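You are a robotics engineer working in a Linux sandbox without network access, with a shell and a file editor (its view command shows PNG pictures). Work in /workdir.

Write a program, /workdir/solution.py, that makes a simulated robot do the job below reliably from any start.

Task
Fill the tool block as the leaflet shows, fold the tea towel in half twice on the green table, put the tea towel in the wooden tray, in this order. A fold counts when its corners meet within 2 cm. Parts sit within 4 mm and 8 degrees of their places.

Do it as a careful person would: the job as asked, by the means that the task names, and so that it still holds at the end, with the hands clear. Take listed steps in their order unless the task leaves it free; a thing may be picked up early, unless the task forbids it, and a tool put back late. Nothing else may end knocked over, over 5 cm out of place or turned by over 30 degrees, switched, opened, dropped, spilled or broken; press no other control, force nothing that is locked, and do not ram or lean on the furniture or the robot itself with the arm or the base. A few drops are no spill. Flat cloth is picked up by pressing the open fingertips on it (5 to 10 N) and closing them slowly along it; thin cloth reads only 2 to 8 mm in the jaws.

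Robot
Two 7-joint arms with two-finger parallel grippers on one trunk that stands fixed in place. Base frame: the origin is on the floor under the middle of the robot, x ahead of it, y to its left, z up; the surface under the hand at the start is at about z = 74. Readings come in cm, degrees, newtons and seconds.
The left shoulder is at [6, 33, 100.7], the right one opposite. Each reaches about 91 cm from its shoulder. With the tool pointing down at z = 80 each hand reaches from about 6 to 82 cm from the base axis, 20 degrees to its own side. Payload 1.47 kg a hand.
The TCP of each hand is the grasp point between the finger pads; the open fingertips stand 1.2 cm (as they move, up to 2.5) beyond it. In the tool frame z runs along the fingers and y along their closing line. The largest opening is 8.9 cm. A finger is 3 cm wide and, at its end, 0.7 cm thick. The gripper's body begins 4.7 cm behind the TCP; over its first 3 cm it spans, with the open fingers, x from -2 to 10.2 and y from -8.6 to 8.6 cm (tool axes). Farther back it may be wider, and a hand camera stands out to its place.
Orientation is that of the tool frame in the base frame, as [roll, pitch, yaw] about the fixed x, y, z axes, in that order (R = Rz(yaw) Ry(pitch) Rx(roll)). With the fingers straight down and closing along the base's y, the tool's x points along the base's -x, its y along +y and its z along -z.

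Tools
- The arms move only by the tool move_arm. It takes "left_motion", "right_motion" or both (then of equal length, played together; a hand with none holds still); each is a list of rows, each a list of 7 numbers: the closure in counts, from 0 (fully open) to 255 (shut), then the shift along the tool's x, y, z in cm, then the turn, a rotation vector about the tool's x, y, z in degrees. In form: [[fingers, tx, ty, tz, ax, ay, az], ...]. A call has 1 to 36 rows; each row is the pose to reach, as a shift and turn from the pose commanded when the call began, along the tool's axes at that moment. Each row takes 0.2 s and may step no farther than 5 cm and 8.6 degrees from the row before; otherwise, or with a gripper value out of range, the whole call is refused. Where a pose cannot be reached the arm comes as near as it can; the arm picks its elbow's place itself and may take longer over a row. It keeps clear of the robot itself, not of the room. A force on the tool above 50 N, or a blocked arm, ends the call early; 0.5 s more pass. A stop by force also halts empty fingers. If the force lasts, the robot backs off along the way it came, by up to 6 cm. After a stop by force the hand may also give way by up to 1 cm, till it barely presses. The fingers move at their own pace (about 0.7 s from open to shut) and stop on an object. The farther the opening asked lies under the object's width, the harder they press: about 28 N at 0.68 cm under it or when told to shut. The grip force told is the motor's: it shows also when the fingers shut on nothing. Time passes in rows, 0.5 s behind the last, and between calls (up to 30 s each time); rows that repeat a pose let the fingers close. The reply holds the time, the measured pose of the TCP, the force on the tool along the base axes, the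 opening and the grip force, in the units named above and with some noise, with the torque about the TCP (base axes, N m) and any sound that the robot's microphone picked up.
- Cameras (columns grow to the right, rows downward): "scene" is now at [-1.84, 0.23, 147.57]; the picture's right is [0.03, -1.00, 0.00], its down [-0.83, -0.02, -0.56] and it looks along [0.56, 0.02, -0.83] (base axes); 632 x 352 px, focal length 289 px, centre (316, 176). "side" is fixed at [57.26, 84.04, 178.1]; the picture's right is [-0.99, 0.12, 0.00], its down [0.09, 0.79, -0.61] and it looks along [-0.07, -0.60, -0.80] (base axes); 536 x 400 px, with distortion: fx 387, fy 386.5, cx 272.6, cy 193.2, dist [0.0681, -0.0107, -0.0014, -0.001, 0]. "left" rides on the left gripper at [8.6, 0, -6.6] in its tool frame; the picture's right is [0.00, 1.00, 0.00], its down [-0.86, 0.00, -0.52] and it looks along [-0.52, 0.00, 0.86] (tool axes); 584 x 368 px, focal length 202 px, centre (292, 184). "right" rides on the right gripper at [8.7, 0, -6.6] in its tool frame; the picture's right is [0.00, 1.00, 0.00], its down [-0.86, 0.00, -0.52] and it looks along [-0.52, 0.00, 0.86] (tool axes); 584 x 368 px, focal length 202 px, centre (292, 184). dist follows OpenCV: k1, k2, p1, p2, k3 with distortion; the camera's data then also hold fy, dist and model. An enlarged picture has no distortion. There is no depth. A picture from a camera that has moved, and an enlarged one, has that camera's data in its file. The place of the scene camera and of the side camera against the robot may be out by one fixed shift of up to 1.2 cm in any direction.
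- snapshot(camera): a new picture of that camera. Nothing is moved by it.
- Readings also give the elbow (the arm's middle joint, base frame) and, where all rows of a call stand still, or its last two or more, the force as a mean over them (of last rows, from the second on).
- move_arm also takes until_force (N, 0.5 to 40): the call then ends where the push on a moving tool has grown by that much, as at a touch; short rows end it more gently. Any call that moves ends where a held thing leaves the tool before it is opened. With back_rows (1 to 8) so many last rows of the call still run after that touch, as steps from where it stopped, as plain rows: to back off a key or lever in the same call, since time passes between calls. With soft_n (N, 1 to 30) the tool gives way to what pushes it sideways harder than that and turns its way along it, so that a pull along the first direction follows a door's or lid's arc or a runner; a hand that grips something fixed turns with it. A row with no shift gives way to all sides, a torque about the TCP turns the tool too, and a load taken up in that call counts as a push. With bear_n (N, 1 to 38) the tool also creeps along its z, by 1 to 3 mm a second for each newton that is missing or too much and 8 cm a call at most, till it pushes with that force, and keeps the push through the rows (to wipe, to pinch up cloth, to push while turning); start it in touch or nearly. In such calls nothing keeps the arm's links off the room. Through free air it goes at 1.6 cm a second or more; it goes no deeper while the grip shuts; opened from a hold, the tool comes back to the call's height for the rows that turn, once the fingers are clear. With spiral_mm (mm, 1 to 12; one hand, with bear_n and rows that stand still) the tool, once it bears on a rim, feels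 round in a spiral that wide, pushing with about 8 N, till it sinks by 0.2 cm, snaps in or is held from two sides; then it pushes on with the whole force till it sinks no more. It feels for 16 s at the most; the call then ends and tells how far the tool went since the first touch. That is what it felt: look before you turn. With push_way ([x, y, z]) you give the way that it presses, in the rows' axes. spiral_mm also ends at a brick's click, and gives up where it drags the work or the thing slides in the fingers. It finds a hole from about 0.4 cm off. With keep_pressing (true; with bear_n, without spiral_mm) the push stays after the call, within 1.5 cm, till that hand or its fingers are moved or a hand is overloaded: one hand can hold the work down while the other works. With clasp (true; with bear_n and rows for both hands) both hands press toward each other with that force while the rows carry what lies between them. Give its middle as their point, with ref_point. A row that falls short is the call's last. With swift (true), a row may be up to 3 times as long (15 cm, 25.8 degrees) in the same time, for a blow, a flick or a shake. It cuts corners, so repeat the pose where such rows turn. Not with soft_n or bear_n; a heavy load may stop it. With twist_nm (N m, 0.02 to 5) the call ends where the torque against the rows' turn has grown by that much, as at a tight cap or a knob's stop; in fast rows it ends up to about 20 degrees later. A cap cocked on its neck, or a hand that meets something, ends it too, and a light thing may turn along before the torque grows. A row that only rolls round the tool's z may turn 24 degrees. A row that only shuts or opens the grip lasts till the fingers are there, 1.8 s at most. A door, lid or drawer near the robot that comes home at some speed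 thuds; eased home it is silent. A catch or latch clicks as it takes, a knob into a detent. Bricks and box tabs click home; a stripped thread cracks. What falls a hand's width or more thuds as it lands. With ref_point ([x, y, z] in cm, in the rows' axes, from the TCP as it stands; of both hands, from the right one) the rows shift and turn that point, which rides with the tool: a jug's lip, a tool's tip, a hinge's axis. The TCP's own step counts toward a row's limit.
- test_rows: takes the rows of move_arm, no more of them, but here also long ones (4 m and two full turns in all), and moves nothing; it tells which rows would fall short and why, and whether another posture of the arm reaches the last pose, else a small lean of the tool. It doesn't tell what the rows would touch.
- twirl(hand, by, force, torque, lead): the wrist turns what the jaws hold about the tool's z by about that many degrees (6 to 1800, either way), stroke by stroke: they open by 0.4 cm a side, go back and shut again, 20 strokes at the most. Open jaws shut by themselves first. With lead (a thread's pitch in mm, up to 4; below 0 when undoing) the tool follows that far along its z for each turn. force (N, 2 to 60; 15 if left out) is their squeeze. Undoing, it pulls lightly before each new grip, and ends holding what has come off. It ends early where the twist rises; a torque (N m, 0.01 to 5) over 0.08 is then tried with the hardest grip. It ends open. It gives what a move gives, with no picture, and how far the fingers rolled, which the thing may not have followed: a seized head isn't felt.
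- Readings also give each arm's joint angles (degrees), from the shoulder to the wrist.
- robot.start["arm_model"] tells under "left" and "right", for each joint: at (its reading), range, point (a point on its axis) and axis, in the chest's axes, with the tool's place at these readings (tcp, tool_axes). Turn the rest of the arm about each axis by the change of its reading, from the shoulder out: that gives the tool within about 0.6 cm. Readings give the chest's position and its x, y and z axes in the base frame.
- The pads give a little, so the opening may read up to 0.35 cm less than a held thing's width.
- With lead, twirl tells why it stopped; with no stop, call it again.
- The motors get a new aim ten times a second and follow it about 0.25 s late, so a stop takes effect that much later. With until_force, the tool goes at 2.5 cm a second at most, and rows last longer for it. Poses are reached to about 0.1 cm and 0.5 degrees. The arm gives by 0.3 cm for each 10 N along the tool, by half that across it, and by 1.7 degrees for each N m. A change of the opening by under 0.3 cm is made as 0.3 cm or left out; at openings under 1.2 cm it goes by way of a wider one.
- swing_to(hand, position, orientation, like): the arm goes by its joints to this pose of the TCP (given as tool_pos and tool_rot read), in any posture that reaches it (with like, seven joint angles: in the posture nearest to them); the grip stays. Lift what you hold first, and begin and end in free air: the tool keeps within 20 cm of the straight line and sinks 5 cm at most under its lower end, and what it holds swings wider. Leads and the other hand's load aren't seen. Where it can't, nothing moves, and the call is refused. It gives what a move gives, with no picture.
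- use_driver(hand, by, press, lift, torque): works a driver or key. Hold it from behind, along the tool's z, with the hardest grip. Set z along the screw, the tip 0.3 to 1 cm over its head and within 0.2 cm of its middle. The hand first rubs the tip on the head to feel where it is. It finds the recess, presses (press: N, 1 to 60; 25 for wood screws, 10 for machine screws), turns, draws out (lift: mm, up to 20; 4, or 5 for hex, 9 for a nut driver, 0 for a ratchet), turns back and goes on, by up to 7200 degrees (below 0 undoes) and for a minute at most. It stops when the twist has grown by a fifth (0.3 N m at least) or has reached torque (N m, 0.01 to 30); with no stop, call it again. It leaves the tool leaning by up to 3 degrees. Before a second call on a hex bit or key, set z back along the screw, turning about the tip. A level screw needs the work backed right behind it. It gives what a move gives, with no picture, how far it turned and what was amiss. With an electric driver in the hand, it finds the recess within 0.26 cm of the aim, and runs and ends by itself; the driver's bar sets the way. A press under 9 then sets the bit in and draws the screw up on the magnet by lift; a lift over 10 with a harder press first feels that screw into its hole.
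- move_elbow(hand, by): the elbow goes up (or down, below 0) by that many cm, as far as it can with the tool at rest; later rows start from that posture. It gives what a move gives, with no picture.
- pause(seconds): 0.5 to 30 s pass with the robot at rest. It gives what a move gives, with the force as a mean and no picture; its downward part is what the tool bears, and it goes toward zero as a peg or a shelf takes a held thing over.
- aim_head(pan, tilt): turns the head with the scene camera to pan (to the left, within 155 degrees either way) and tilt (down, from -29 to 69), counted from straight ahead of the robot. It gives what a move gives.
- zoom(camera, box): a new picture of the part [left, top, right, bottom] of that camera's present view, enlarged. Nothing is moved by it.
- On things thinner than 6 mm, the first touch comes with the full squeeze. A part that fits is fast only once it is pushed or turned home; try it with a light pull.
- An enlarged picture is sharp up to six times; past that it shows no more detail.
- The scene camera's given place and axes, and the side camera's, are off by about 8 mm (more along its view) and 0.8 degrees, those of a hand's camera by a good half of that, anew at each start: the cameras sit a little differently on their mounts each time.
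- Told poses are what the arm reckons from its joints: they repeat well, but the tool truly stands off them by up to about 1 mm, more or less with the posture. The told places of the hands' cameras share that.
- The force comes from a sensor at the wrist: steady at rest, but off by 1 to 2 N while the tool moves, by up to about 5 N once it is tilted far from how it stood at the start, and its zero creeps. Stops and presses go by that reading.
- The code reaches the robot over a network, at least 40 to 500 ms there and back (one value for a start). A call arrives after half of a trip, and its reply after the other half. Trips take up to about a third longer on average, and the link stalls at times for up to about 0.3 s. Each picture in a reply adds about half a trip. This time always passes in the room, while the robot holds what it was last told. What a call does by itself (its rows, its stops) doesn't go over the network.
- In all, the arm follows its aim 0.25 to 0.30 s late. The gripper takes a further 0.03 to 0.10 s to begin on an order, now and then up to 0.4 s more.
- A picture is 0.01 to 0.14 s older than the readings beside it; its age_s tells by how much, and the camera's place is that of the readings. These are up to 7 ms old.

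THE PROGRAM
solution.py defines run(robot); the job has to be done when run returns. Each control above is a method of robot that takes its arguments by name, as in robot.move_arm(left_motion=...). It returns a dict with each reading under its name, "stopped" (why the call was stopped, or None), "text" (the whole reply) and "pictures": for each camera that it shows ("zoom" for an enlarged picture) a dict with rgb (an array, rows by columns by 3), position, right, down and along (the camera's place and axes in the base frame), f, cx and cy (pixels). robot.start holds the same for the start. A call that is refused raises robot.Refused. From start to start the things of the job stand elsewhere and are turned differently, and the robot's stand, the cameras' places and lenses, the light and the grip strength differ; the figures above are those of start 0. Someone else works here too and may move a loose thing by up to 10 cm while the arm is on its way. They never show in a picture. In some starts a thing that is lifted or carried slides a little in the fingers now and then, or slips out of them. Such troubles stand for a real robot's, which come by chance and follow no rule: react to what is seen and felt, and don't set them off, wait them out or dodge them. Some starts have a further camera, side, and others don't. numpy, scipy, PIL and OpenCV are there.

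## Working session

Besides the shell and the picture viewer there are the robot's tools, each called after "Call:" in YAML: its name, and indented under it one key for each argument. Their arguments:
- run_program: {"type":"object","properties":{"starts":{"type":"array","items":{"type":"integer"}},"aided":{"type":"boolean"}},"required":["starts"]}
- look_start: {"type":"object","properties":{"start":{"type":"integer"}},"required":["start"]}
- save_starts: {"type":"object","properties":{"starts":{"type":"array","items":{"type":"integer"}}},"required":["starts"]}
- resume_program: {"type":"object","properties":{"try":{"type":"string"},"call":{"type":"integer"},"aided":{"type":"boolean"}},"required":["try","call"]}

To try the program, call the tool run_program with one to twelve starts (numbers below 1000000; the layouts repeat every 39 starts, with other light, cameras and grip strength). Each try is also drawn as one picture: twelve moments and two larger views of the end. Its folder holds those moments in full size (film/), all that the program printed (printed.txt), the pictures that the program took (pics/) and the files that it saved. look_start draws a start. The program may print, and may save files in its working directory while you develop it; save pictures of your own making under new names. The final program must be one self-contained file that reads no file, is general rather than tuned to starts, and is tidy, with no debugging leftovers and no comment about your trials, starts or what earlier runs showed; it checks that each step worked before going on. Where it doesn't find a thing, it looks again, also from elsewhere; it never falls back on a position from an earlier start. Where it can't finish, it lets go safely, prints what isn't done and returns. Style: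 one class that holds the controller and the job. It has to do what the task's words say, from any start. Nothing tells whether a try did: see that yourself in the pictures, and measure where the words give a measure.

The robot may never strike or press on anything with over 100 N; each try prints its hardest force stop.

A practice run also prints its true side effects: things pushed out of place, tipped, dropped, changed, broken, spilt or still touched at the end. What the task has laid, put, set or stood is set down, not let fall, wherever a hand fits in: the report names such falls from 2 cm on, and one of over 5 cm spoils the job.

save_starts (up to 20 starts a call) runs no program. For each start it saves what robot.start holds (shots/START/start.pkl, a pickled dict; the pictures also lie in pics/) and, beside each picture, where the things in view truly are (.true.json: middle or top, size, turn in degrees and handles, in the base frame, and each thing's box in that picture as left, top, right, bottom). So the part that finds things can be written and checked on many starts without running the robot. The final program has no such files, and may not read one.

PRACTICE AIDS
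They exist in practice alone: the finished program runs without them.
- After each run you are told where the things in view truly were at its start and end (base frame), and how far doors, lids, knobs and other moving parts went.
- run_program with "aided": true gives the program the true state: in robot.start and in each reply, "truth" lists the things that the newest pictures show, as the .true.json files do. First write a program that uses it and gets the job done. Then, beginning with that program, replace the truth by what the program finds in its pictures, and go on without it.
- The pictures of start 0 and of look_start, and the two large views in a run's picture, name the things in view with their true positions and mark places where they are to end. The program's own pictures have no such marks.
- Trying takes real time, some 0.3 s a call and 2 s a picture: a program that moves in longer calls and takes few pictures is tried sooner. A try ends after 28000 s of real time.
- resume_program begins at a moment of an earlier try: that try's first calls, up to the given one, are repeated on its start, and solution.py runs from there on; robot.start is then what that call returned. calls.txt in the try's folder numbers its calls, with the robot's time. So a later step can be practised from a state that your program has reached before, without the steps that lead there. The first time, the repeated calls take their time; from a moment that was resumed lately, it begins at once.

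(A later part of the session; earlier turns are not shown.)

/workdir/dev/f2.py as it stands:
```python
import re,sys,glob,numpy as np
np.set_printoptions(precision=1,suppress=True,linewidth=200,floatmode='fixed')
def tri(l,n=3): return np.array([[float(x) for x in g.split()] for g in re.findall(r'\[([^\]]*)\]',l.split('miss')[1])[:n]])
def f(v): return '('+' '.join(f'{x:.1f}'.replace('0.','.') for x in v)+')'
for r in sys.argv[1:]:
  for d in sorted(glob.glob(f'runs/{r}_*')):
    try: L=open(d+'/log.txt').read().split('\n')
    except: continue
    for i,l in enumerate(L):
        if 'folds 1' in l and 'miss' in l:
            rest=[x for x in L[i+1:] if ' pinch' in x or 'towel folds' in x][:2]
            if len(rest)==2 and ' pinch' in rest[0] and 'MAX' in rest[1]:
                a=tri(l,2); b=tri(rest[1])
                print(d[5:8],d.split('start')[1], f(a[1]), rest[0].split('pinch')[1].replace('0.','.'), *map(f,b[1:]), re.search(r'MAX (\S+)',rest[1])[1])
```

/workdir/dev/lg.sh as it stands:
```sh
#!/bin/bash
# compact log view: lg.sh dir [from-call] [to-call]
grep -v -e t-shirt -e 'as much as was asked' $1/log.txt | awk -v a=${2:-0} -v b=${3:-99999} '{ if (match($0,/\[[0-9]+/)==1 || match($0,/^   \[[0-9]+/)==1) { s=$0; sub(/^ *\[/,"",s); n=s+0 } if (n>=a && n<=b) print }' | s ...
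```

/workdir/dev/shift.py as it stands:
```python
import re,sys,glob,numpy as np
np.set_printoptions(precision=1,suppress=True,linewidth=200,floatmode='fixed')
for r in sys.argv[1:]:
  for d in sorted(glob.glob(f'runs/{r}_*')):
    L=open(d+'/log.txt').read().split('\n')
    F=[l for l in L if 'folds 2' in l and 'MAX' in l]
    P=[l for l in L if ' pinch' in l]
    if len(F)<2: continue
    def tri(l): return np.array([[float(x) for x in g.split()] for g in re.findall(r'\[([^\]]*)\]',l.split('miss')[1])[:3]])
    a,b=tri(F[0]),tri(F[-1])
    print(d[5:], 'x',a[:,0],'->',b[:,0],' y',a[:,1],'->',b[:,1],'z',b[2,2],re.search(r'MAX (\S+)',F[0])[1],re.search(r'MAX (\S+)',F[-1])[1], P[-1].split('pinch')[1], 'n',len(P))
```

```bash
cd /workdir; python dev/shift.py 073; python dev/f2.py 073; grep -c '!!' runs/073_*/log.txt; grep -h '!!' runs/073_*/log.txt | sort | uniq -c
```

```text
073_start27317 x [-0.2 -0.6 -0.3] -> [ 0.0 -0.2 -0.1]  y [ 0.5 -0.8  0.3] -> [ 0.3 -0.3  0.6] z 1.0 1.58 1.18  [] [0.8] n 3
073_start27319 x [-0.0 -0.5 -0.1] -> [0.1 0.1 0.5]  y [ 0.4 -0.8  0.1] -> [0.3 0.2 0.8] z 1.1 1.32 1.45  [] [0.73] n 3
073_start27320 x [ 0.2 -0.7 -0.2] -> [ 0.3 -0.1 -0.1]  y [ 0.3 -0.9  0.0] -> [0.2 0.4 1.2] z 1.0 1.51 1.59  [] [0.72] n 3
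073_start27323 x [ 0.3 -1.2 -0.0] -> [ 0.3 -0.5  0.3]  y [ 0.1 -0.9 -1.6] -> [ 0.1 -0.0  0.1] z 1.1 1.96 1.15  [] [0.72] n 3
073_start27324 x [ 0.2 -0.7  0.1] -> [0.3 0.1 0.5]  y [ 0.3 -0.8 -1.1] -> [0.1 0.0 0.3] z 1.2 1.78 1.35  [] [0.71] n 3
073_start27327 x [-0.0 -0.5  0.1] -> [0.1 0.1 0.5]  y [ 0.4 -0.8  0.3] -> [ 0.2 -0.0  1.0] z 1.3 1.60 1.69  [] [0.87] n 3
073_start27328 x [-0.0 -0.9 -0.3] -> [ 0.0 -0.8 -0.8]  y [ 0.4 -1.0 -1.2] -> [ 0.3 -0.2  0.3] z 1.0 1.93 1.28  [] [0.84] n 3
073_start27329 x [ 0.2 -0.5  0.5] -> [0.3 0.2 0.7]  y [ 0.2 -0.7 -1.3] -> [0.1 0.0 0.4] z 1.1 1.81 1.36  [] [0.8] n 3
073_start27332 x [ 0.1 -0.5  0.0] -> [0.2 0.1 0.3]  y [ 0.4 -0.8 -0.6] -> [0.2 0.1 0.6] z 1.4 1.64 1.54  [] [0.84] n 3
073_start27333 x [ 0.1 -0.1  0.3] -> [0.1 0.2 0.4]  y [ 0.3 -0.4  0.4] -> [0.2 0.1 0.9] z 1.0 1.21 1.43  [] [0.7] n 3
073_start27334 x [ 0.3 -0.9  0.0] -> [ 0.3 -0.9 -0.4]  y [ 0.3 -1.2 -1.7] -> [ 0.3 -0.4  0.0] z 1.2 2.23 1.39  [] [0.68] n 3
073 27317 (-.3 .0 .7)  [] [.73] (-.6 -.8 .2) (-.3 .3 1.3) 1.58
073 27319 (-.6 -.2 .3)  [] [.68] (-.5 -.8 .4) (-.1 .1 1.2) 1.32
073 27320 (-.5 -.2 .6)  [] [.72] (-.7 -.9 .4) (-.2 .0 1.2) 1.51
073 27323 (-.7 -.3 .4)  [] [.76] (-1.2 -.9 .1) (-.0 -1.6 1.0) 1.96
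073 27324 (-.6 -.2 .4)  [] [.68] (-.7 -.8 .3) (.1 -1.1 1.2) 1.78
073 27327 (-.7 -.2 .2)  [] [.72] (-.5 -.8 .4) (.1 .3 1.4) 1.60
073 27328 (-.2 .0 .2)  [] [.64] (-.9 -1.0 .1) (-.3 -1.2 1.1) 1.93
073 27329 (-.7 -.2 .2)  [] [.72] (-.5 -.7 .3) (.5 -1.3 1.2) 1.81
073 27332 (-.5 -.2 .4)  [] [.69] (-.5 -.8 .3) (.0 -.6 1.5) 1.64
073 27333 (-.7 -.5 .3)  [] [.82] (-.1 -.4 .3) (.3 .4 1.1) 1.21
073 27334 (-.5 -.2 .4)  [] [.68] (-.9 -1.2 .0) (.0 -1.7 1.0) 2.23
runs/073_start27317/log.txt:1
runs/073_start27319/log.txt:2
runs/073_start27320/log.txt:1
runs/073_start27321/log.txt:27
runs/073_start27323/log.txt:1
runs/073_start27324/log.txt:1
runs/073_start27327/log.txt:1
runs/073_start27328/log.txt:1
runs/073_start27329/log.txt:1
runs/073_start27332/log.txt:1
runs/073_start27333/log.txt:2
runs/073_start27334/log.txt:1
      1 !! Giving up: the tool block isn't filled. Not done: filling the tool block; folding the tea towel and laying it in the tray.
      1 !! Leaving out a viewpoint: the left hand didn't get through (stopped in row 3 (left hand): the held thing left the tool; the commanded pose is now the measured one).
     11 !! The job is done.
      1 !! Trying again: the bark vial has slid far in the fingers.
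      4 !! Trying again: the chalk vial isn't where it was seen.
      1 !! Trying again: the chalk vial slipped out of the fingers.
      1 !! Trying again: the fingers didn't close on the chalk vial.
      1 !! Trying again: the gravel vial has slid far in the fingers.
      1 !! Trying again: the gravel vial slipped out of the fingers.
     18 !! Trying again: the left hand has no clear way.
```

```bash
cd /workdir && grep -n "white" runs/073_start27321/log.txt | head -5; bash dev/lg.sh runs/073_start27321 190 340 | cut -c1-200 | head -110
```

```text
80:[227 p53 t453] pick white left  yaw -37 lean 15 open 4.9
85:[237 p55 t474]  look right [ 60. -11.  21.  23.] {'white'}
86:[240 p56 t482]  look right [ 60. -11.  17. -32.] {'white'}
87:[242 p57 t489]  look right [ 60. -11.  17.  78.] {'white'}
89:[246 p58 t503]  look right [ 49. -15.  20.  23.] {'white'}
[190] hover err [-.01 -.05 .] yaw -53.0 tilt 0
[196] load [-.03 -. .04] err [.01 -.07 -.06] yaw -54.0 tilt 0
[200] load [-.02 -. .07] err [-.01 -.07 -.06] yaw -20.0 tilt 0
[205] PUSH [.06 .03 -1.38]
[206] let go at [.05 .05 -.]
[208] seated err [.04 -.04 .] yaw -20.0 tilt 0 
[208] pick black left yaw -27 lean 15 open 4.9
[211] hover err [.01 -.06 .] yaw 81.0 tilt 0
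[217] load [.01 -. .01] err [-.04 -.08 -.01] yaw 81.0 tilt 0
[221] load [-. -.01 .03] err [.04 -.06 -.06] yaw 114.0 tilt 0
[225] let go at [.01 .01 -.07]
[227] seated err [-.04 .02 .] yaw 114.0 tilt 0 
[227] pick white left yaw -37 lean 15 open 4.9
[230] hover err [-.06 . .] yaw .0 tilt 0
[236] load [.02 . .01] err [-.06 .01 -.04] yaw .0 tilt 0
 [237] stopped: stopped in row 4 (left hand): the held thing left the tool; the commanded pose is now the measured one
!! Trying again: the chalk vial slipped out of the fingers.
[237] look right [60. -11. 21. 23.] {'white'}
[240] look right [60. -11. 17. -32.] {'white'}
[242] look right [60. -11. 17. 78.] {'white'}
[244] swing right [11. . -11. -. 1. . -1.]
[246] look right [49. -15. 20. 23.] {'white'}
[248] swing right [1. 1. . . -1. -1. .]
[250] look right [71. -6. 20. 23.] {'white'}
[252] look right [59. -11. 19. -137.] {'white'}
[254] swing right [-13. . 13. -. -1. . .]
[256] look left [36 4 34 -10] {'white'}
[259] refound white [54.28 -9.18 74.] [. . 1.] err [-1.02 1.52 1.4] yaw -89.0 tilt 92
[259] pick white left yaw -41 lean 0 open 4.9
!! Trying again: the chalk vial isn't where it was seen.
[262] look right [52. -11. 21. 26.] {'white'}
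[265] refound white [54.79 -10.92 74.] [. . 1.] err [-.51 -.22 1.4] yaw -89.0 tilt 92
[265] pick white left yaw -62 lean 0 open 4.9
!! Trying again: the chalk vial isn't where it was seen.
[268] look right [52. -12. 21. 24.] {'white'}
[271] refound white [43.26 -17.32 74.] [. . 1.] err [-12.04 -6.62 1.4] yaw -89.0 tilt 92
[271] pick white left yaw -73 lean 0 open 4.9
[274] hover err [-12.7 -6.62 1.4] yaw -89.0 tilt 92
!! Trying again: the fingers didn't close on the chalk vial.
[279] look right [40. -18. 21. 23.] {'white'}
[282] look right [40. -18. 17. -32.] {'white'}
[284] look right [40. -18. 17. 78.] {'white'}
[286] swing right [-4. -. 3. . 1. -. -1.]
[288] look right [30. -23. 20. 23.] {'white'}
[290] look right [51. -14. 20. 23.] {'white'}
[292] look right [39. -19. 19. -137.] {'white'}
[294] swing right [-1. . 1. . . -. -.]
[296] refound white [46.96 -10.03 74.] [. . 1.] err [-8.34 .67 1.4] yaw -89.0 tilt 92
[296] pick white left yaw -66 lean 0 open 4.9
!! Trying again: the chalk vial isn't where it was seen.
[299] look right [44. -11. 21. 29.] {'white'}
[302] refound white [38.67 -14.05 74.] [. . 1.] err [-16.63 -3.35 1.4] yaw -89.0 tilt 92
[302] pick white left yaw -35 lean 0 open 4.9
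!! Trying again: the chalk vial isn't where it was seen.
[305] look right [36. -16. 21. 30.] {'white'}
[308] look right [36. -16. 17. -25.] {'white'}
[310] look right [36. -16. 17. 85.] {'white'}
[312] swing right [-1. . . -. . . -.]
[314] refound white [34.52 -25.54 74.] [. . 1.] err [-20.78 -14.84 1.4] yaw -89.0 tilt 92
[314] pick white left yaw -44 lean 0 open 4.9
[317] swing left [-2. 1. 2. -. 1. . -1.]
!! Trying again: the left hand has no clear way.
[317] pick white left yaw -44 lean 0 open 4.9
[319] swing left [-1. . 1. -. . . -.]
!! Trying again: the left hand has no clear way.
[319] pick white left yaw -64 lean 0 open 4.9
[321] swing left [-1. 1. 1. -. . . -.]
!! Trying again: the left hand has no clear way.
[321] pick white left yaw -64 lean 0 open 4.9
[323] swing left [-1. 1. 1. -. . . -.]
!! Trying again: the left hand has no clear way.
[323] pick white left yaw -64 lean 0 open 4.9
[324] swing left [-1. 1. 1. -. . . -.]
!! Trying again: the left hand has no clear way.
[324] pick white left yaw -84 lean 0 open 4.9
[325] swing left [-1. 1. 1. -. . . -.]
!! Trying again: the left hand has no clear way.
[325] pick white left yaw -84 lean 0 open 4.9
[326] swing left [-1. 1. 1. -. . . -.]
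!! Trying again: the left hand has no clear way.
[326] pick white left yaw -84 lean 0 open 4.9
[327] swing left [-1. 1. 1. -. . . -.]
!! Trying again: the left hand has no clear way.
[327] pick white left yaw -44 lean 0 open 4.9
[328] swing left [-1. 1. 1. -. . . -.]
!! Trying again: the left hand has no clear way.
[328] pick white left yaw -44 lean 0 open 4.9
[329] swing left [-1. 1. 1. -. . . -.]
!! Trying again: the left hand has no clear way.
[329] pick white left yaw -44 lean 0 open 4.9
[330] swing left [-1. 1. 1. -. . . -.]
!! Trying again: the left hand has no clear way.
[330] pick white left yaw -64 lean 0 open 4.9
[331] swing left [-1. 1. 1. -. . . -.]
!! Trying again: the left hand has no clear way.
[331] pick white left yaw -64 lean 0 open 4.9
[332] swing left [-1. 1. 1. -. . . -.]
!! Trying again: the left hand has no clear way.
[332] pick white left yaw -64 lean 0 open 4.9
[333] swing left [-1. 1. 1. -. . . -.]
!! Trying again: the left hand has no clear way.
[333] pick white left yaw -84 lean 0 open 4.9
[334] swing left [-1. 1. 1. -. . . -.]
!! Trying again: the left hand has no clear way.
[334] pick white left yaw -84 lean 0 open 4.9
[335] swing left [-1. 1. 1. -. . . -.]
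!! Trying again: the left hand has no clear way.
[335] pick white left yaw -84 lean 0 open 4.9
[336] swing left [-1. 1. 1. -. . . -.]
!! Trying again: the left hand has no clear way.
```

```bash
cd /workdir && cat dev/rec.py dev/sheet.py; ls runs/073_start27321/pics | sed -n 100,160p | grep png | tr '\n' ' '; python dev/sheet.py runs/073_start27321 56 57 58 59 61 63 64 65 66
```

```text
import sys,pickle
sys.path.insert(0,'/workdir/dev'); from build import source
exec(source())
np.set_printoptions(precision=2,suppress=True,linewidth=200)
LEN = dict(red=15.2, blue=14.2, yellow=14.2, purple=14.8, pink=15.0)
TNAME = {c: ('little ' + n if c in TOOLS else n) for c, n in NAMES.items()}
LENS={}
def recs(d):
    R=pickle.load(open(f'runs/{d}/recs.pkl','rb'))
    for r in R[:2]:
        h=r['hand']; A=Rotation.from_euler('xyz',r['reading'][h+'_tool_rot'],degrees=True).as_matrix(); LENS[d,h]=(np.array(r['raw']['position'])-r['reading'][h+'_tool_pos'])@A
    return {(r['n'] if i>1 else -i):r for i,r in enumerate(R)}
def job(d,r):
    i=int(d.split('start')[1])%39
    j=Job(Record(Refused=KeyError,start=pickle.load(open(f'shots/{i}/start.pkl','rb')))); j.reading=r['reading']; j.lens={h:LENS[d,h] for h in HANDS}; j.mount[r['hand']]=r['mount']
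    j.load=pickle.loads(r['load']); j.seen=pickle.loads(r['seen']); j.seated=r['seated']
    for k,v in r.get('extra',{}).items(): setattr(j,k,pickle.loads(v))
    raw={**r['raw'],'rgb':cv2.imdecode(r['raw']['rgb'],1)}; pic=j.picture(r['hand'],raw); pic.raw=raw['rgb']
    return j,pic
def true_part(r,c):
    t=r['truth'][TNAME[c]]
    if t['tilt']>45:
        u=turn(Z,t['yaw']-90)@X; return t['centre']-u*LEN.get(c,6)/2+Z*.05*(c in TOOLS),u
    return t['centre']-Z*LEN.get(c,6)/2,Z
def crop(pic,centre,half,k,marks=()):
    u,v=np.round(centre).astype(int); M=np.array([[k,0,k*(half-u)],[0,k,k*(half-v)]],float)
    im=cv2.warpAffine(pic.raw,M,(2*half*k,2*half*k),flags=cv2.INTER_CUBIC)
    for pts,col in marks:
        for p in project(pic,pts): cv2.circle(im,tuple(np.round((M@[*p,1])*16).astype(int)),16,col,-1,cv2.LINE_AA,4)
    return im
def show(ims,cols=3):
    h=max(i.shape[0] for i in ims); w=max(i.shape[1] for i in ims)
    ims=[cv2.copyMakeBorder(i,0,h-i.shape[0],0,w-i.shape[1],0) for i in ims]; ims+=[0*ims[0]]*(-len(ims)%cols)
    cv2.imwrite('view/a.png',np.vstack([np.hstack(ims[i:i+cols]) for i in range(0,len(ims),cols)])[...,::-1])
import glob,json
def loadpic(d,n):
    f=glob.glob(f'runs/{d}/pics/{int(n):03d}_*.png')[0]; j=json.load(open(f[:-3]+'json')); j['rgb']=cv2.imread(f)[...,::-1].copy()
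    pic=develop(j,np.array(j['position']),np.zeros(6)); pic.raw=j['rgb']; return pic
def handpose(pic):
    a=np.radians(31.2); own=np.array([[0,1,0],[-np.cos(a),0,-np.sin(a)],[-np.sin(a),0,np.cos(a)]]); R=pic.axes.T@own
    return pic.origin-R@(8.6,0,-6.6),R
import sys,cv2,numpy as np,glob,json
d=sys.argv[1]; ims=[]
for n in sys.argv[2:]:
    f=glob.glob(f'runs/{d}/pics/{int(n):03d}_*.png')[0]; im=cv2.imread(f); j=json.load(open(f[:-3]+'json'))
    cv2.putText(im,f"{n} {f.split('_')[-1][:1]} {np.round(j['position'])}",(3,14),0,.5,(0,0,255),1); ims.append(cv2.resize(im,(584,368)))
cols=3 if len(ims)>4 else 2
ims+=[0*ims[0]]*(-len(ims)%cols)
cv2.imwrite('view/a.png',np.vstack([np.hstack(ims[i:i+cols]) for i in range(0,len(ims),cols)]))
233_left.png 235_left.png 238_left.png 247_left.png 254_left.png 256_left.png 258_left.png 260_left.png 268_left.png 274_left.png 278_right.png 281_right.png 285_right.png 290_right.png 292_right.png 296_right.png 300_left.png 303_left.png 306_right.png 310_left.png 313_right.png 316_left.png 325_right.png 327_right.png 332_right.png 334_right.png 336_right.png 340_right.png 344_left.png 347_right.png 350_left.png Traceback (most recent call last):
  File "/workdir/dev/sheet.py", line 4, in <module>
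    f=glob.glob(f'runs/{d}/pics/{int(n):03d}_*.png')[0]; im=cv2.imread(f); j=json.load(open(f[:-3]+'json'))
      ~~~~~~~~~~~~~~~~~~~~~~~~~~~~~~~~~~~~~~~~~~~~~~^^^
IndexError: list index out of range
```

```bash
cd /workdir && cat src/c_find.py
```

```text
# ------------------------------------------------------------------------------- finding things

def find_table(pic):
    """The table's near edge (x) and right edge (y); None for one that the picture doesn't show."""
    free = top_view(pic, pic.free, 0.0) > 0.99
    green = ndimage.binary_opening((top_view(pic, colour_map(pic, "green"), 0.0) > 0.5) & free, iterations=2)
    edges = []
    for axis, places in ((1, GRID[:, 0, 0]), (0, GRID[0, :, 1])):
        first = int(np.argmax(green.sum(axis=axis) * CELL > 12))
        beyond = np.take(free, max(first - 8, 0), axis=1 - axis) & np.take(green, first + 2, axis=1 - axis, mode="clip")
        edges.append(places[first] - CELL / 2 if first > 8 and beyond.sum() * CELL > 8 else None)
    return edges


def match_rim(pic, colour, inner, outer, pose, stages):
    """The pose near the given one at which a thing's inner points show its colour and the outer ones don't.

    Each point is given in one or more versions, of which the least like counts. Each stage of the
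    search has a reach and a step in x, y and yaw, and a blur. Gives the pose and its score.
    """
    best = 0
    for reach, step, blur in stages:
        soft = cv2.GaussianBlur(colour_map(pic, colour), (0, 0), blur * pic.f / 50)
        xs, ys, yaws = (m + np.arange(-r, r + 0.01, s) for m, r, s in zip(pose, reach, step))
        spots, best = np.array(list(product(xs, ys, [0.0])))[:, None, None], -1
        for yaw in yaws:
            a, b = (project(pic, place((0, 0, yaw), own) + spots) for own in (inner, outer))
            seen = np.minimum(sample(pic.free, a), sample(pic.free, b)).min(axis=1) > 0.99
            score = ((sample(soft, a).min(axis=1) - sample(soft, b).min(axis=1)) * seen).mean(axis=1)
            if score.max() > best:
                best, pose = score.max(), np.r_[spots[score.argmax(), 0, 0, :2], yaw]
    return pose, best


def leaflet_points():
    depth, width, height = LEAFLET_SIZE
    return np.array([(x * depth / 2, y * width / 2, (1 - abs(x)) * height) for x in (-1, 0, 1) for y in (-1, 1)])


def find_leaflet(pic, near_edge):
    """The pose of the leaflet, which stands like a roof, by the rim of its front."""
    depth, _, height = LEAFLET_SIZE

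    def front(y, up):
        return -depth / 2 * (1 - up / height), y, up

    across, ups = np.linspace(-20, 20, 13), np.linspace(1.5, 11, 6)
    inner = [front(y, 0.5) for y in across] + [front(s * 20.6, z) for s in (-1, 1) for z in ups]
    outer = [(-depth / 2 - 0.7, y, 0) for y in across] + [front(s * 21.6, z) for s in (-1, 1) for z in ups]
    stages = ((22, 34, 30), (1.2, 1.5, 4), 0.8), ((1.6, 2.4, 5), (0.2, 0.3, 0.7), 0.2)
    pose, score = match_rim(pic, "paper", [inner], [outer], (near_edge + 54, 22, 0), stages)
    face = project(pic, place(pose, [front(y, z) for y in across for z in (2, 5, 8, 11)]))
    seen = sample(pic.free, face) > 0.99
    if seen.sum() < 15 or sample(colour_map(pic, "green"), face)[seen].mean() > 0.15:
        return None, 0
    return (pose, score) if score > 0.3 else (None, 0)


def search_block(pic, allowed):
    """The rough pose of the block anywhere in the picture, by its rings."""
    wood = top_view(pic, colour_map(pic, "wood") * pic.free, BLOCK_SIZE[2])
    cells = np.argwhere(cv2.blur(wood, (28, 28))[::2, ::2] > 0.22) * 2
    cells = cells[allowed(GRID[tuple(cells.T)])]
    if not len(cells):
        return None
    responses = {}
    for colour in (*TOOLS, "white"):
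        radius = np.hypot(*np.mgrid[-12:13, -12:13]) * CELL - (KIND[colour].ring - 0.25)
        ring, round_it = abs(radius) < 0.3, abs(radius - 0.85) < 0.3
        view = top_view(pic, colour_map(pic, colour) * pic.free, BLOCK_SIZE[2])
        response = cv2.filter2D(view, -1, ring / ring.sum() - round_it / round_it.sum())
        responses[colour] = ndimage.maximum_filter(np.clip(response, 0, 0.5), 3)
    best, pose = 0.9, None
    for yaw in range(0, 360, 3):
        score = 0
        for colour, response in responses.items():
            spots = cells + (turn(Z, yaw) @ HOLES[colour])[:2] / CELL
            score = score + sample(response, spots[:, ::-1])
        if score.max() > best:
            best, pose = score.max(), np.r_[GRID[tuple(cells[score.argmax()])], yaw]
    return pose


def fit_block(pic, pose, reaches=(0.6, 0.3, 0.12, 0.06)):
    """The block's pose and its height error from its rings; None where too few of them fit."""
    angles = np.arange(0, 360, 10)
    own = np.concatenate([arc_outline(HOLES[c], np.eye(3), KIND[c].ring, angles) for c in KIND], axis=1)
    other = 0.5 * (1 - colour_map(pic, "wood")) * (1 - colour_map(pic, "green"))
    maps = [np.maximum(colour_map(pic, colour), other) for colour in KIND]

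    def model(x):
        outline = own @ turn(Z, x[2]).T
        outline[0] += (x[0], x[1], TABLE + x[3])
        return outline

    def inside(pixels):
        return np.concatenate([sample(m, p) for m, p in zip(maps, np.split(pixels, len(maps)))])

    x, found = fit_outline(pic, model, np.r_[pose[:3], 0], (0.5, 0.5, 3, 0.15), reaches, inside)
    shown = sample(pic.free, project(pic, model(x)[0])) > 0.99
    rings = found.reshape(len(KIND), -1).sum(axis=1)
    bands = []
    for colour in (*TOOLS, "white"):
        pixels = project(pic, place(x, arc_outline(HOLES[colour], np.eye(3), KIND[colour].ring - 0.2, angles)[0]))
        pixels = pixels[sample(pic.free, pixels) > 0.99]
        if len(pixels) > 7:
            bands.append(sample(colour_map(pic, colour), pixels).mean() > 0.2)
    needed = 0.3 * shown.sum() if (rings >= 12).sum() >= 3 else max(0.6 * shown.sum(), 40)
    return x if found.sum() > needed and sum(bands) >= min(2, len(bands) / 2) else None


def search_tray(pic, block):
    """The rough pose of the tray, if the picture shows all of it."""
    wood = top_view(pic, colour_map(pic, "wood") * pic.free, TRAY_SIZE[2] / 2) > 0.5
    if block is not None:
        wood &= ~within_footprint(block, BLOCK_SIZE, GRID, 2.0)
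    for points in blobs(ndimage.binary_opening(ndimage.binary_closing(wood, iterations=2), iterations=5), 350):
        pose, length, width = bounding_box(points)
        if -1 < length - TRAY_SIZE[0] < 4 and -1 < width - TRAY_SIZE[1] < 4:
            return pose
    return None


def tray_corners(pose):
    return place(pose, box_corners(TRAY_SIZE)[[0, 4, 6, 2]])


def fit_tray(pic, pose, reach):
    """The tray's pose within reach of the given one, from what shows of its rim, and its score."""
    corners = tray_corners((0, 0, 0)) - TABLE * Z
    inner, outer = ([outline_of(corners, grow)[1::2] + up * Z for up in (0, TRAY_SIZE[2])] for grow in (-0.5, 0.5))
    stages = ((reach, reach, 2 * reach), (1, 1, 4), 1.5), ((1, 1, 4), (0.2, 0.2, 1), 1.0)
    return match_rim(pic, "wood", inner, outer, pose, stages)


def towel_points(pic, allowed, height=0.1):
    """The cells of GRID that the towel covers, known by its pale ground and red stripes."""
    stripes = top_view(pic, colour_map(pic, "stripe") * pic.free, height)
    cloth = (top_view(pic, colour_map(pic, "paper") * pic.free, height) + stripes > 0.5) & allowed(GRID)
    cloth = ndimage.binary_opening(ndimage.binary_fill_holes(ndimage.binary_closing(cloth)), iterations=7)
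    for points in blobs(cloth, 150):
        cells = tuple(np.round((points - GRID[0, 0]) / CELL).astype(int).T)
        if 0.06 < stripes[cells].mean() < 0.7:
            return points
    return None


def find_towel(pic, allowed):
    """The pose of the open towel, and how far what is seen of it falls short of its size."""
    points = towel_points(pic, allowed)
    if points is None:
        return None, 0
    pose, *size = bounding_box(points)
    return pose, 1 + abs(size - TOWEL_SIZE).sum()


def towel_corners(pic, allowed, height):
    """The corners of the towel's outline (near right, far right, far left, near left), if all of it shows."""
    points = towel_points(pic, allowed, height)
    if points is None:
        return None
    pose = bounding_box(points)[0]
    pose[2] = wrap(pose[2], 90)
    own = (points - pose[:2]) @ turn(Z, pose[2])[:2, :2]
    half, corners = abs(own).max(axis=0), []
    for signs in ((-1, -1), (1, -1), (1, 1), (-1, 1)):
        out = own * signs
        corner = half
        for _ in range(3):
            beside = [abs(out[:, 1 - k] - corner[1 - k] + 2.2) < 0.6 for k in range(2)]
            if not all(map(np.any, beside)):
                return None
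            corner = np.array([out[beside[k], k].max() for k in range(2)])
        corners.append(np.r_[corner * signs, 0])
    corners = place(pose, corners)
    return corners if (sample(pic.free, project(pic, outline_of(corners, 0.8))) > 0.99).mean() > 0.93 else None


def outline_of(corners, grow):
    """Points along the sides of a level quadrangle that is grown by so much."""
    grown = corners + grow * sum(unit(corners - np.roll(corners, k, axis=0)) for k in (-1, 1))
    return np.concatenate([np.linspace(a, b, 20, endpoint=False) for a, b in zip(grown, np.roll(grown, -1, axis=0))])


def towel_lies_at(pic, corners, tolerance):
    """Whether the picture shows no bare table within these corners of the towel."""
    inner = project(pic, outline_of(corners, -tolerance))
    shown = sample(pic.free, inner) > 0.99
    return (sample(colour_map(pic, "green"), inner)[shown] > 0.5).sum() <= 0.12 * shown.sum()


def folds_of(corners, tolerance):
    """How often a towel with this outline is folded; None if its corners don't meet."""
    sides = np.linalg.norm(corners - np.roll(corners, -1, axis=0), axis=1)
    misses = abs(np.roll(sides, int(sides[0] < sides[1])) - np.tile(FOLDED_SIZES, 2)).max(axis=1)
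    return int(misses.argmin()) if misses.min() < tolerance else None


def find_tool(pic, colour, allowed):
    """A lying tool as (foot, axis), from its handle and the stem that leaves it."""
    match = colour_map(pic, colour)
    mask = ndimage.binary_closing(top_view(pic, match * pic.free, TOOL.radius) > 0.4, iterations=2)
    for points in blobs(ndimage.binary_opening(mask), 6.0)[:6]:
        pose, length, width = bounding_box(points)
        if not (6.8 < length < 11.5 and 0.9 < width < 3.4 and allowed(pose[:2])):
            continue

        def handle(x):
            axis = turn(Z, x[2]) @ X
            return np.array([x[0], x[1], TABLE + TOOL.radius]) - axis * TOOL.handle / 2, axis

        def model(x):
            return cylinder_outline(pic.origin, *handle(x), TOOL.outline, TOOL.handle, np.linspace(0.5, 8, 16))

        x, found = fit_outline(pic, model, pose, (0.5, 0.5, 5), (0.6, 0.25, 0.1), lambda p: sample(match, p))
        if found[:32].mean() < 0.5 or found[32:].mean() < 0.15:
            continue
        stems = []
        for yaw in (x[2], x[2] + 180):
            foot, axis = handle(np.r_[x[:2], yaw])
            line = foot + np.linspace(9.3, 11.2, 8)[:, None] * axis
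            across = 0.55 * np.cross(Z, axis)
            middle, left, right = (sample(pic.log, project(pic, line + k * across)) for k in (0, -1, 1))
            contrast = np.minimum(np.linalg.norm(middle - left, axis=1), np.linalg.norm(middle - right, axis=1))
            head = project(pic, foot + np.linspace(12, 13.6, 5)[:, None] * axis)
            shown = sample(pic.free, project(pic, line)) > 0.99
            stems.append(np.median(contrast * shown) * (1.2 - sample(colour_map(pic, "green"), head).mean()))
        if max(stems) > 0.06 and max(stems) > 2 * min(stems):
            return handle(np.r_[x[:2], x[2] + 180 * np.argmax(stems)])
    return None


def standing_vials(pic, match, ground, middles):
    """How well a standing vial fits with its cap over each of the middles: scores, feet and axes."""
    away = unit((middles - pic.origin) * (1, 1, 0))
    frames = np.stack([away, np.cross(Z, away), np.tile(Z, (len(away), 1))], axis=1)

    def mean(image, own):
        return sample(image, project(pic, middles[:, None] + np.array(own, float) @ frames)).mean(axis=1)

    top = [(0, 0, 6), (1, 0, 6), (-1, 0, 6), (0, 1, 6), (0, -1, 6), (-1.35, 0, 5.4)]
    rim = [(2.0, 0, 6), (1.4, 1.4, 6), (1.4, -1.4, 6), (0, 2, 6), (0, -2, 6)]
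    body = [(-1.3, y, z) for y in (-0.4, 0.4) for z in (0.8, 2, 3.2)]
    around = [(0, y, z) for y in (-2.2, 2.2) for z in (0.3, 3, 5.5)] + [(-2.4, y, 0) for y in (-1, 0, 1)]
    scores = (mean(match, top) * (1 - 0.7 * mean(match, rim)) * (1 - 0.8 * mean(colour_map(pic, "green"), body))
              * np.minimum(1, 0.1 + 1.5 * mean(ground, around)) * (1 - 0.7 * mean(match, around)))
    return scores, middles, frames[:, 2]


def facing(pic, middles, axes):
    """For lying vials, the rows: along the axis away from the camera, across it, and toward the camera."""
    axes = axes * np.sign(((middles - pic.origin) * axes).sum(axis=-1, keepdims=True) + 1e-9)
    across = unit(np.cross(axes, middles - pic.origin))
    return np.stack([axes, across, np.cross(axes, across)], axis=-2)


def lying_vials(pic, match, ground, middles):
    """The same for a vial that lies over each of the middles, whichever way it points."""
    axes = np.tile([turn(Z, yaw) @ X for yaw in range(0, 180, 15)], (len(middles), 1))
    middles = np.repeat(middles + VIAL.radius * Z, 12, axis=0)
    frames = facing(pic, middles, axes)

    def mean(image, own):
        return sample(image, project(pic, middles[:, None] + np.array(own, float) @ frames)).mean(axis=1)

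    body = np.array([(0.5, 0, 0), (2.4, -1.1, 0), (2.4, 1.1, 0), (2.3, 0, 1), (2.7, 0, 1.2)])
    around = np.array([(0, 2, 0), (2.4, -1.65, 0), (2.4, 1.65, 0), (3.2, 0, 1.4), (3.6, 0, 1.4)])
    body, around = np.vstack([body, -body]), np.vstack([around, -around])
    table = colour_map(pic, "green")
    scores = (np.sqrt(mean(match, body)) * (1 - mean(table, body)) * (1 - mean(match, around))
              * np.minimum(1, 0.1 + 1.2 * mean(ground, around)))
    return scores, middles - axes * VIAL.length / 2, axes


def vial_surface(pic, foot, axis, places, spread):
    """The pixels of bands round a lying vial, at these places along it, on its upper side toward the camera."""
    up = unit(facing(pic, foot, axis)[2] + 0.5 * Z)
    ring = np.array([turn(axis, angle) @ up for angle in np.linspace(-spread, spread, 9)])
    return project(pic, foot + VIAL.filling * ring + np.multiply.outer(places, axis)[:, None])


def neck_contrast(pic, foot, axis):
    """How plainly the empty glass shows between a lying vial's filling and its cap."""
    filling, neck, cap = sample(pic.log, vial_surface(pic, foot, axis, (3.0, 4.3, 5.4), 65))
    return np.percentile(np.minimum(*(np.linalg.norm(neck - other, axis=1) for other in (filling, cap))), 65)


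def vial_colours(pic, foot, axis, shade=0.0):
    """The vials' colours that match this one's upper side, best first, with so much more shade or glare allowed."""
    if axis[2] > 0.7:
        pixels = project(pic, foot + list(product((-0.7, 0, 0.7), (-0.7, 0, 0.7), [VIAL.length])))
    else:
        pixels = vial_surface(pic, foot, axis, (1, 2, 3, 5.4), 25)
    matches = {colour: sample(colour_map(pic, colour, shade), pixels).mean() for colour in VIALS}
    return sorted((colour for colour in VIALS if matches[colour] > 0.35), key=matches.get, reverse=True)


def likeness(pic, colour):
    """How well each pixel matches a part; a vial's glass may look like anything but the table."""
    if KIND[colour] is TOOL:
        return colour_map(pic, colour)
    glass = np.maximum(0.7 * colour_map(pic, "colourless"), 0.55 * (1 - colour_map(pic, "green")))
    return np.maximum(colour_map(pic, colour), glass)


def fit_vial(pic, colour, foot, axis):
    """The vial on the table near this pose: the share of its outline that fits, its foot and its axis."""
    middle = foot + axis * VIAL.length / 2

    def pose(x):
        turned = turn(Z, x[2]) @ axis
        return middle + (x[0], x[1], 0) - turned * VIAL.length / 2, turned

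    x, found = fit_outline(pic, lambda x: part_outline(pic.origin, colour, *pose(x)), np.zeros(3), (0.5, 0.5, 8),
                           (0.55, 0.4, 0.2, 0.1), partial(sample, likeness(pic, colour)))
    return np.mean([found[:12].mean(), found[12:27].mean(), found[-15:].mean(), found[-15:].mean()]), *pose(x)


def fit_lying_vial(pic, colour, foot, axis):
    """The same for a lying vial, whose cap is at either end; it counts for less than a standing one."""
    both = [fit_vial(pic, colour, foot, axis), fit_vial(pic, colour, foot + VIAL.length * axis, -axis)]
    necks = [neck_contrast(pic, *fit[1:]) for fit in both]
    merits = [fit[0] + 0.8 * neck / (sum(necks) + 0.05) for fit, neck in zip(both, necks)]
    share, foot, axis = both[np.argmax(merits)]
    return share - 0.12 if abs(merits[0] - merits[1]) > 0.15 and max(necks) > 0.1 else 0, foot, axis


def find_vials(pic, allowed, ground, fallen):
    """The vials in the picture as {colour: (foot, axis)}; ground tells which pixels are open table."""
    fits, reach = [], 3 * (pic.origin[2] - TABLE - VIAL.length)
    stances = [(standing_vials, fit_vial, VIAL.length), (lying_vials, fit_lying_vial, VIAL.radius)]
    for guess, fit, height in stances[:1 + fallen]:
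        guesses, every = [], 1 + (guess is lying_vials)
        for colour in VIALS:
            match = colour_map(pic, colour) * pic.free
            spots = GRID[::every, ::every][cv2.blur(top_view(pic, match, height), (7, 7))[::every, ::every] > 0.45]
            spots = spots[allowed(spots) & (np.linalg.norm(spots - pic.origin[:2], axis=1) < reach)]
            if len(spots):
                scores, feet, axes = guess(pic, match, ground, np.c_[spots, np.full(len(spots), TABLE)])
                for _ in range(2):
                    best = scores.argmax()
                    guesses.append((scores[best], colour, feet[best], axes[best]))
                    scores[np.linalg.norm(feet - feet[best] + 3 * (axes - axes[best]), axis=1) < 2.5] = 0
        tried = []
        for score, colour, foot, axis in sorted(guesses, key=lambda item: -item[0]):
            if score > 0.4 and all(norm(foot + 3 * axis - middle) > 0.6 for middle in tried):
                tried.append(foot + 3 * axis)
                share, foot, axis = fit(pic, colour, foot, axis)
                fits.append(((score + share) * (share > 0.3), foot, axis))
    found = {}
    for merit, foot, axis in sorted(fits, key=lambda item: -item[0]):
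        colours, sight = vial_colours(pic, foot, axis), unit(foot + 3 * axis - pic.origin)
        apart = all(norm(np.cross(f + 3 * a - pic.origin, sight)) > 1.8 for f, a in found.values())
        if merit > 1.2 and colours and apart:
            found.setdefault(colours[0], (foot, axis))
    return found


def shows_bare_table(pic, colour, foot, axis):
    """Whether the picture plainly shows the table where the part should be."""
    heights = (2, 4, 6) if KIND[colour] is TOOL else (4.9, 5.4, 5.9)
    pixels = project(pic, foot + np.outer(heights, axis))
    return sample(colour_map(pic, "green") * pic.free, pixels).min() > 0.7 and norm(foot - pic.origin) < 55


def shows_part(pic, colour, foot, axis):
    """Whether the picture shows the part's colour where its handle or cap should be."""
    heights = np.linspace(4.2, 7.8, 7) if KIND[colour] is TOOL else np.linspace(5.2, 6.2, 5)
    pixels = project(pic, foot + np.outer(heights, axis))
    shown = sample(pic.free, pixels) > 0.99
    return shown.sum() > 1 and sample(colour_map(pic, colour), pixels)[shown].mean() > 0.35


def find_again(pic, colour, foot, axis):
    """A part that is expected close to this pose, as (foot, axis); None if its outline doesn't show there."""
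    foot, axis, share = fit_part(pic, colour, foot, axis, np.array([X, Z, Y]), (0.5, 0.01, 0.5, 5))
    plain = colour in vial_colours(pic, foot, axis, 0.25) if colour in VIALS else shows_part(pic, colour, foot, axis)
    return (foot, axis) if share > 0.4 and plain else None


def part_outline(eye, colour, foot, axis):
    if KIND[colour] is TOOL:
        return cylinder_outline(eye, foot, axis, TOOL.outline, TOOL.handle, np.linspace(0.4, 8, 20))
    filling = cylinder_outline(eye, foot + 0.28 * axis, axis, VIAL.filling, 3.6, np.linspace(0.3, 3.3, 6))[:, :-15]
    neck = foot + axis * (VIAL.length - VIAL.cap)
    cap = cylinder_outline(eye, neck, axis, VIAL.cap_radius, VIAL.cap, (0.3, 0.6, 0.9), span=85)
    return np.concatenate([filling, cap], axis=1)


def fit_part(pic, colour, foot, axis, axes, spread, reaches=(0.5, 0.25, 0.12, 0.06)):
    """The foot and axis of a part near the given ones, and the share of its outline that fits.

    The part may be shifted along the three axes and turned about the second, by about spread.
    """
    pivot = 6.8 if KIND[colour] is TOOL else 4.2

    def pose(x):
        turned = turn(axes[:, 1], x[3]) @ axis
        return foot + axes @ x[:3] + pivot * (axis - turned), turned

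    x, found = fit_outline(pic, lambda x: part_outline(pic.origin, colour, *pose(x)), np.zeros(4), spread,
                           reaches, partial(sample, likeness(pic, colour)))
    return (*pose(x), found.mean())
```

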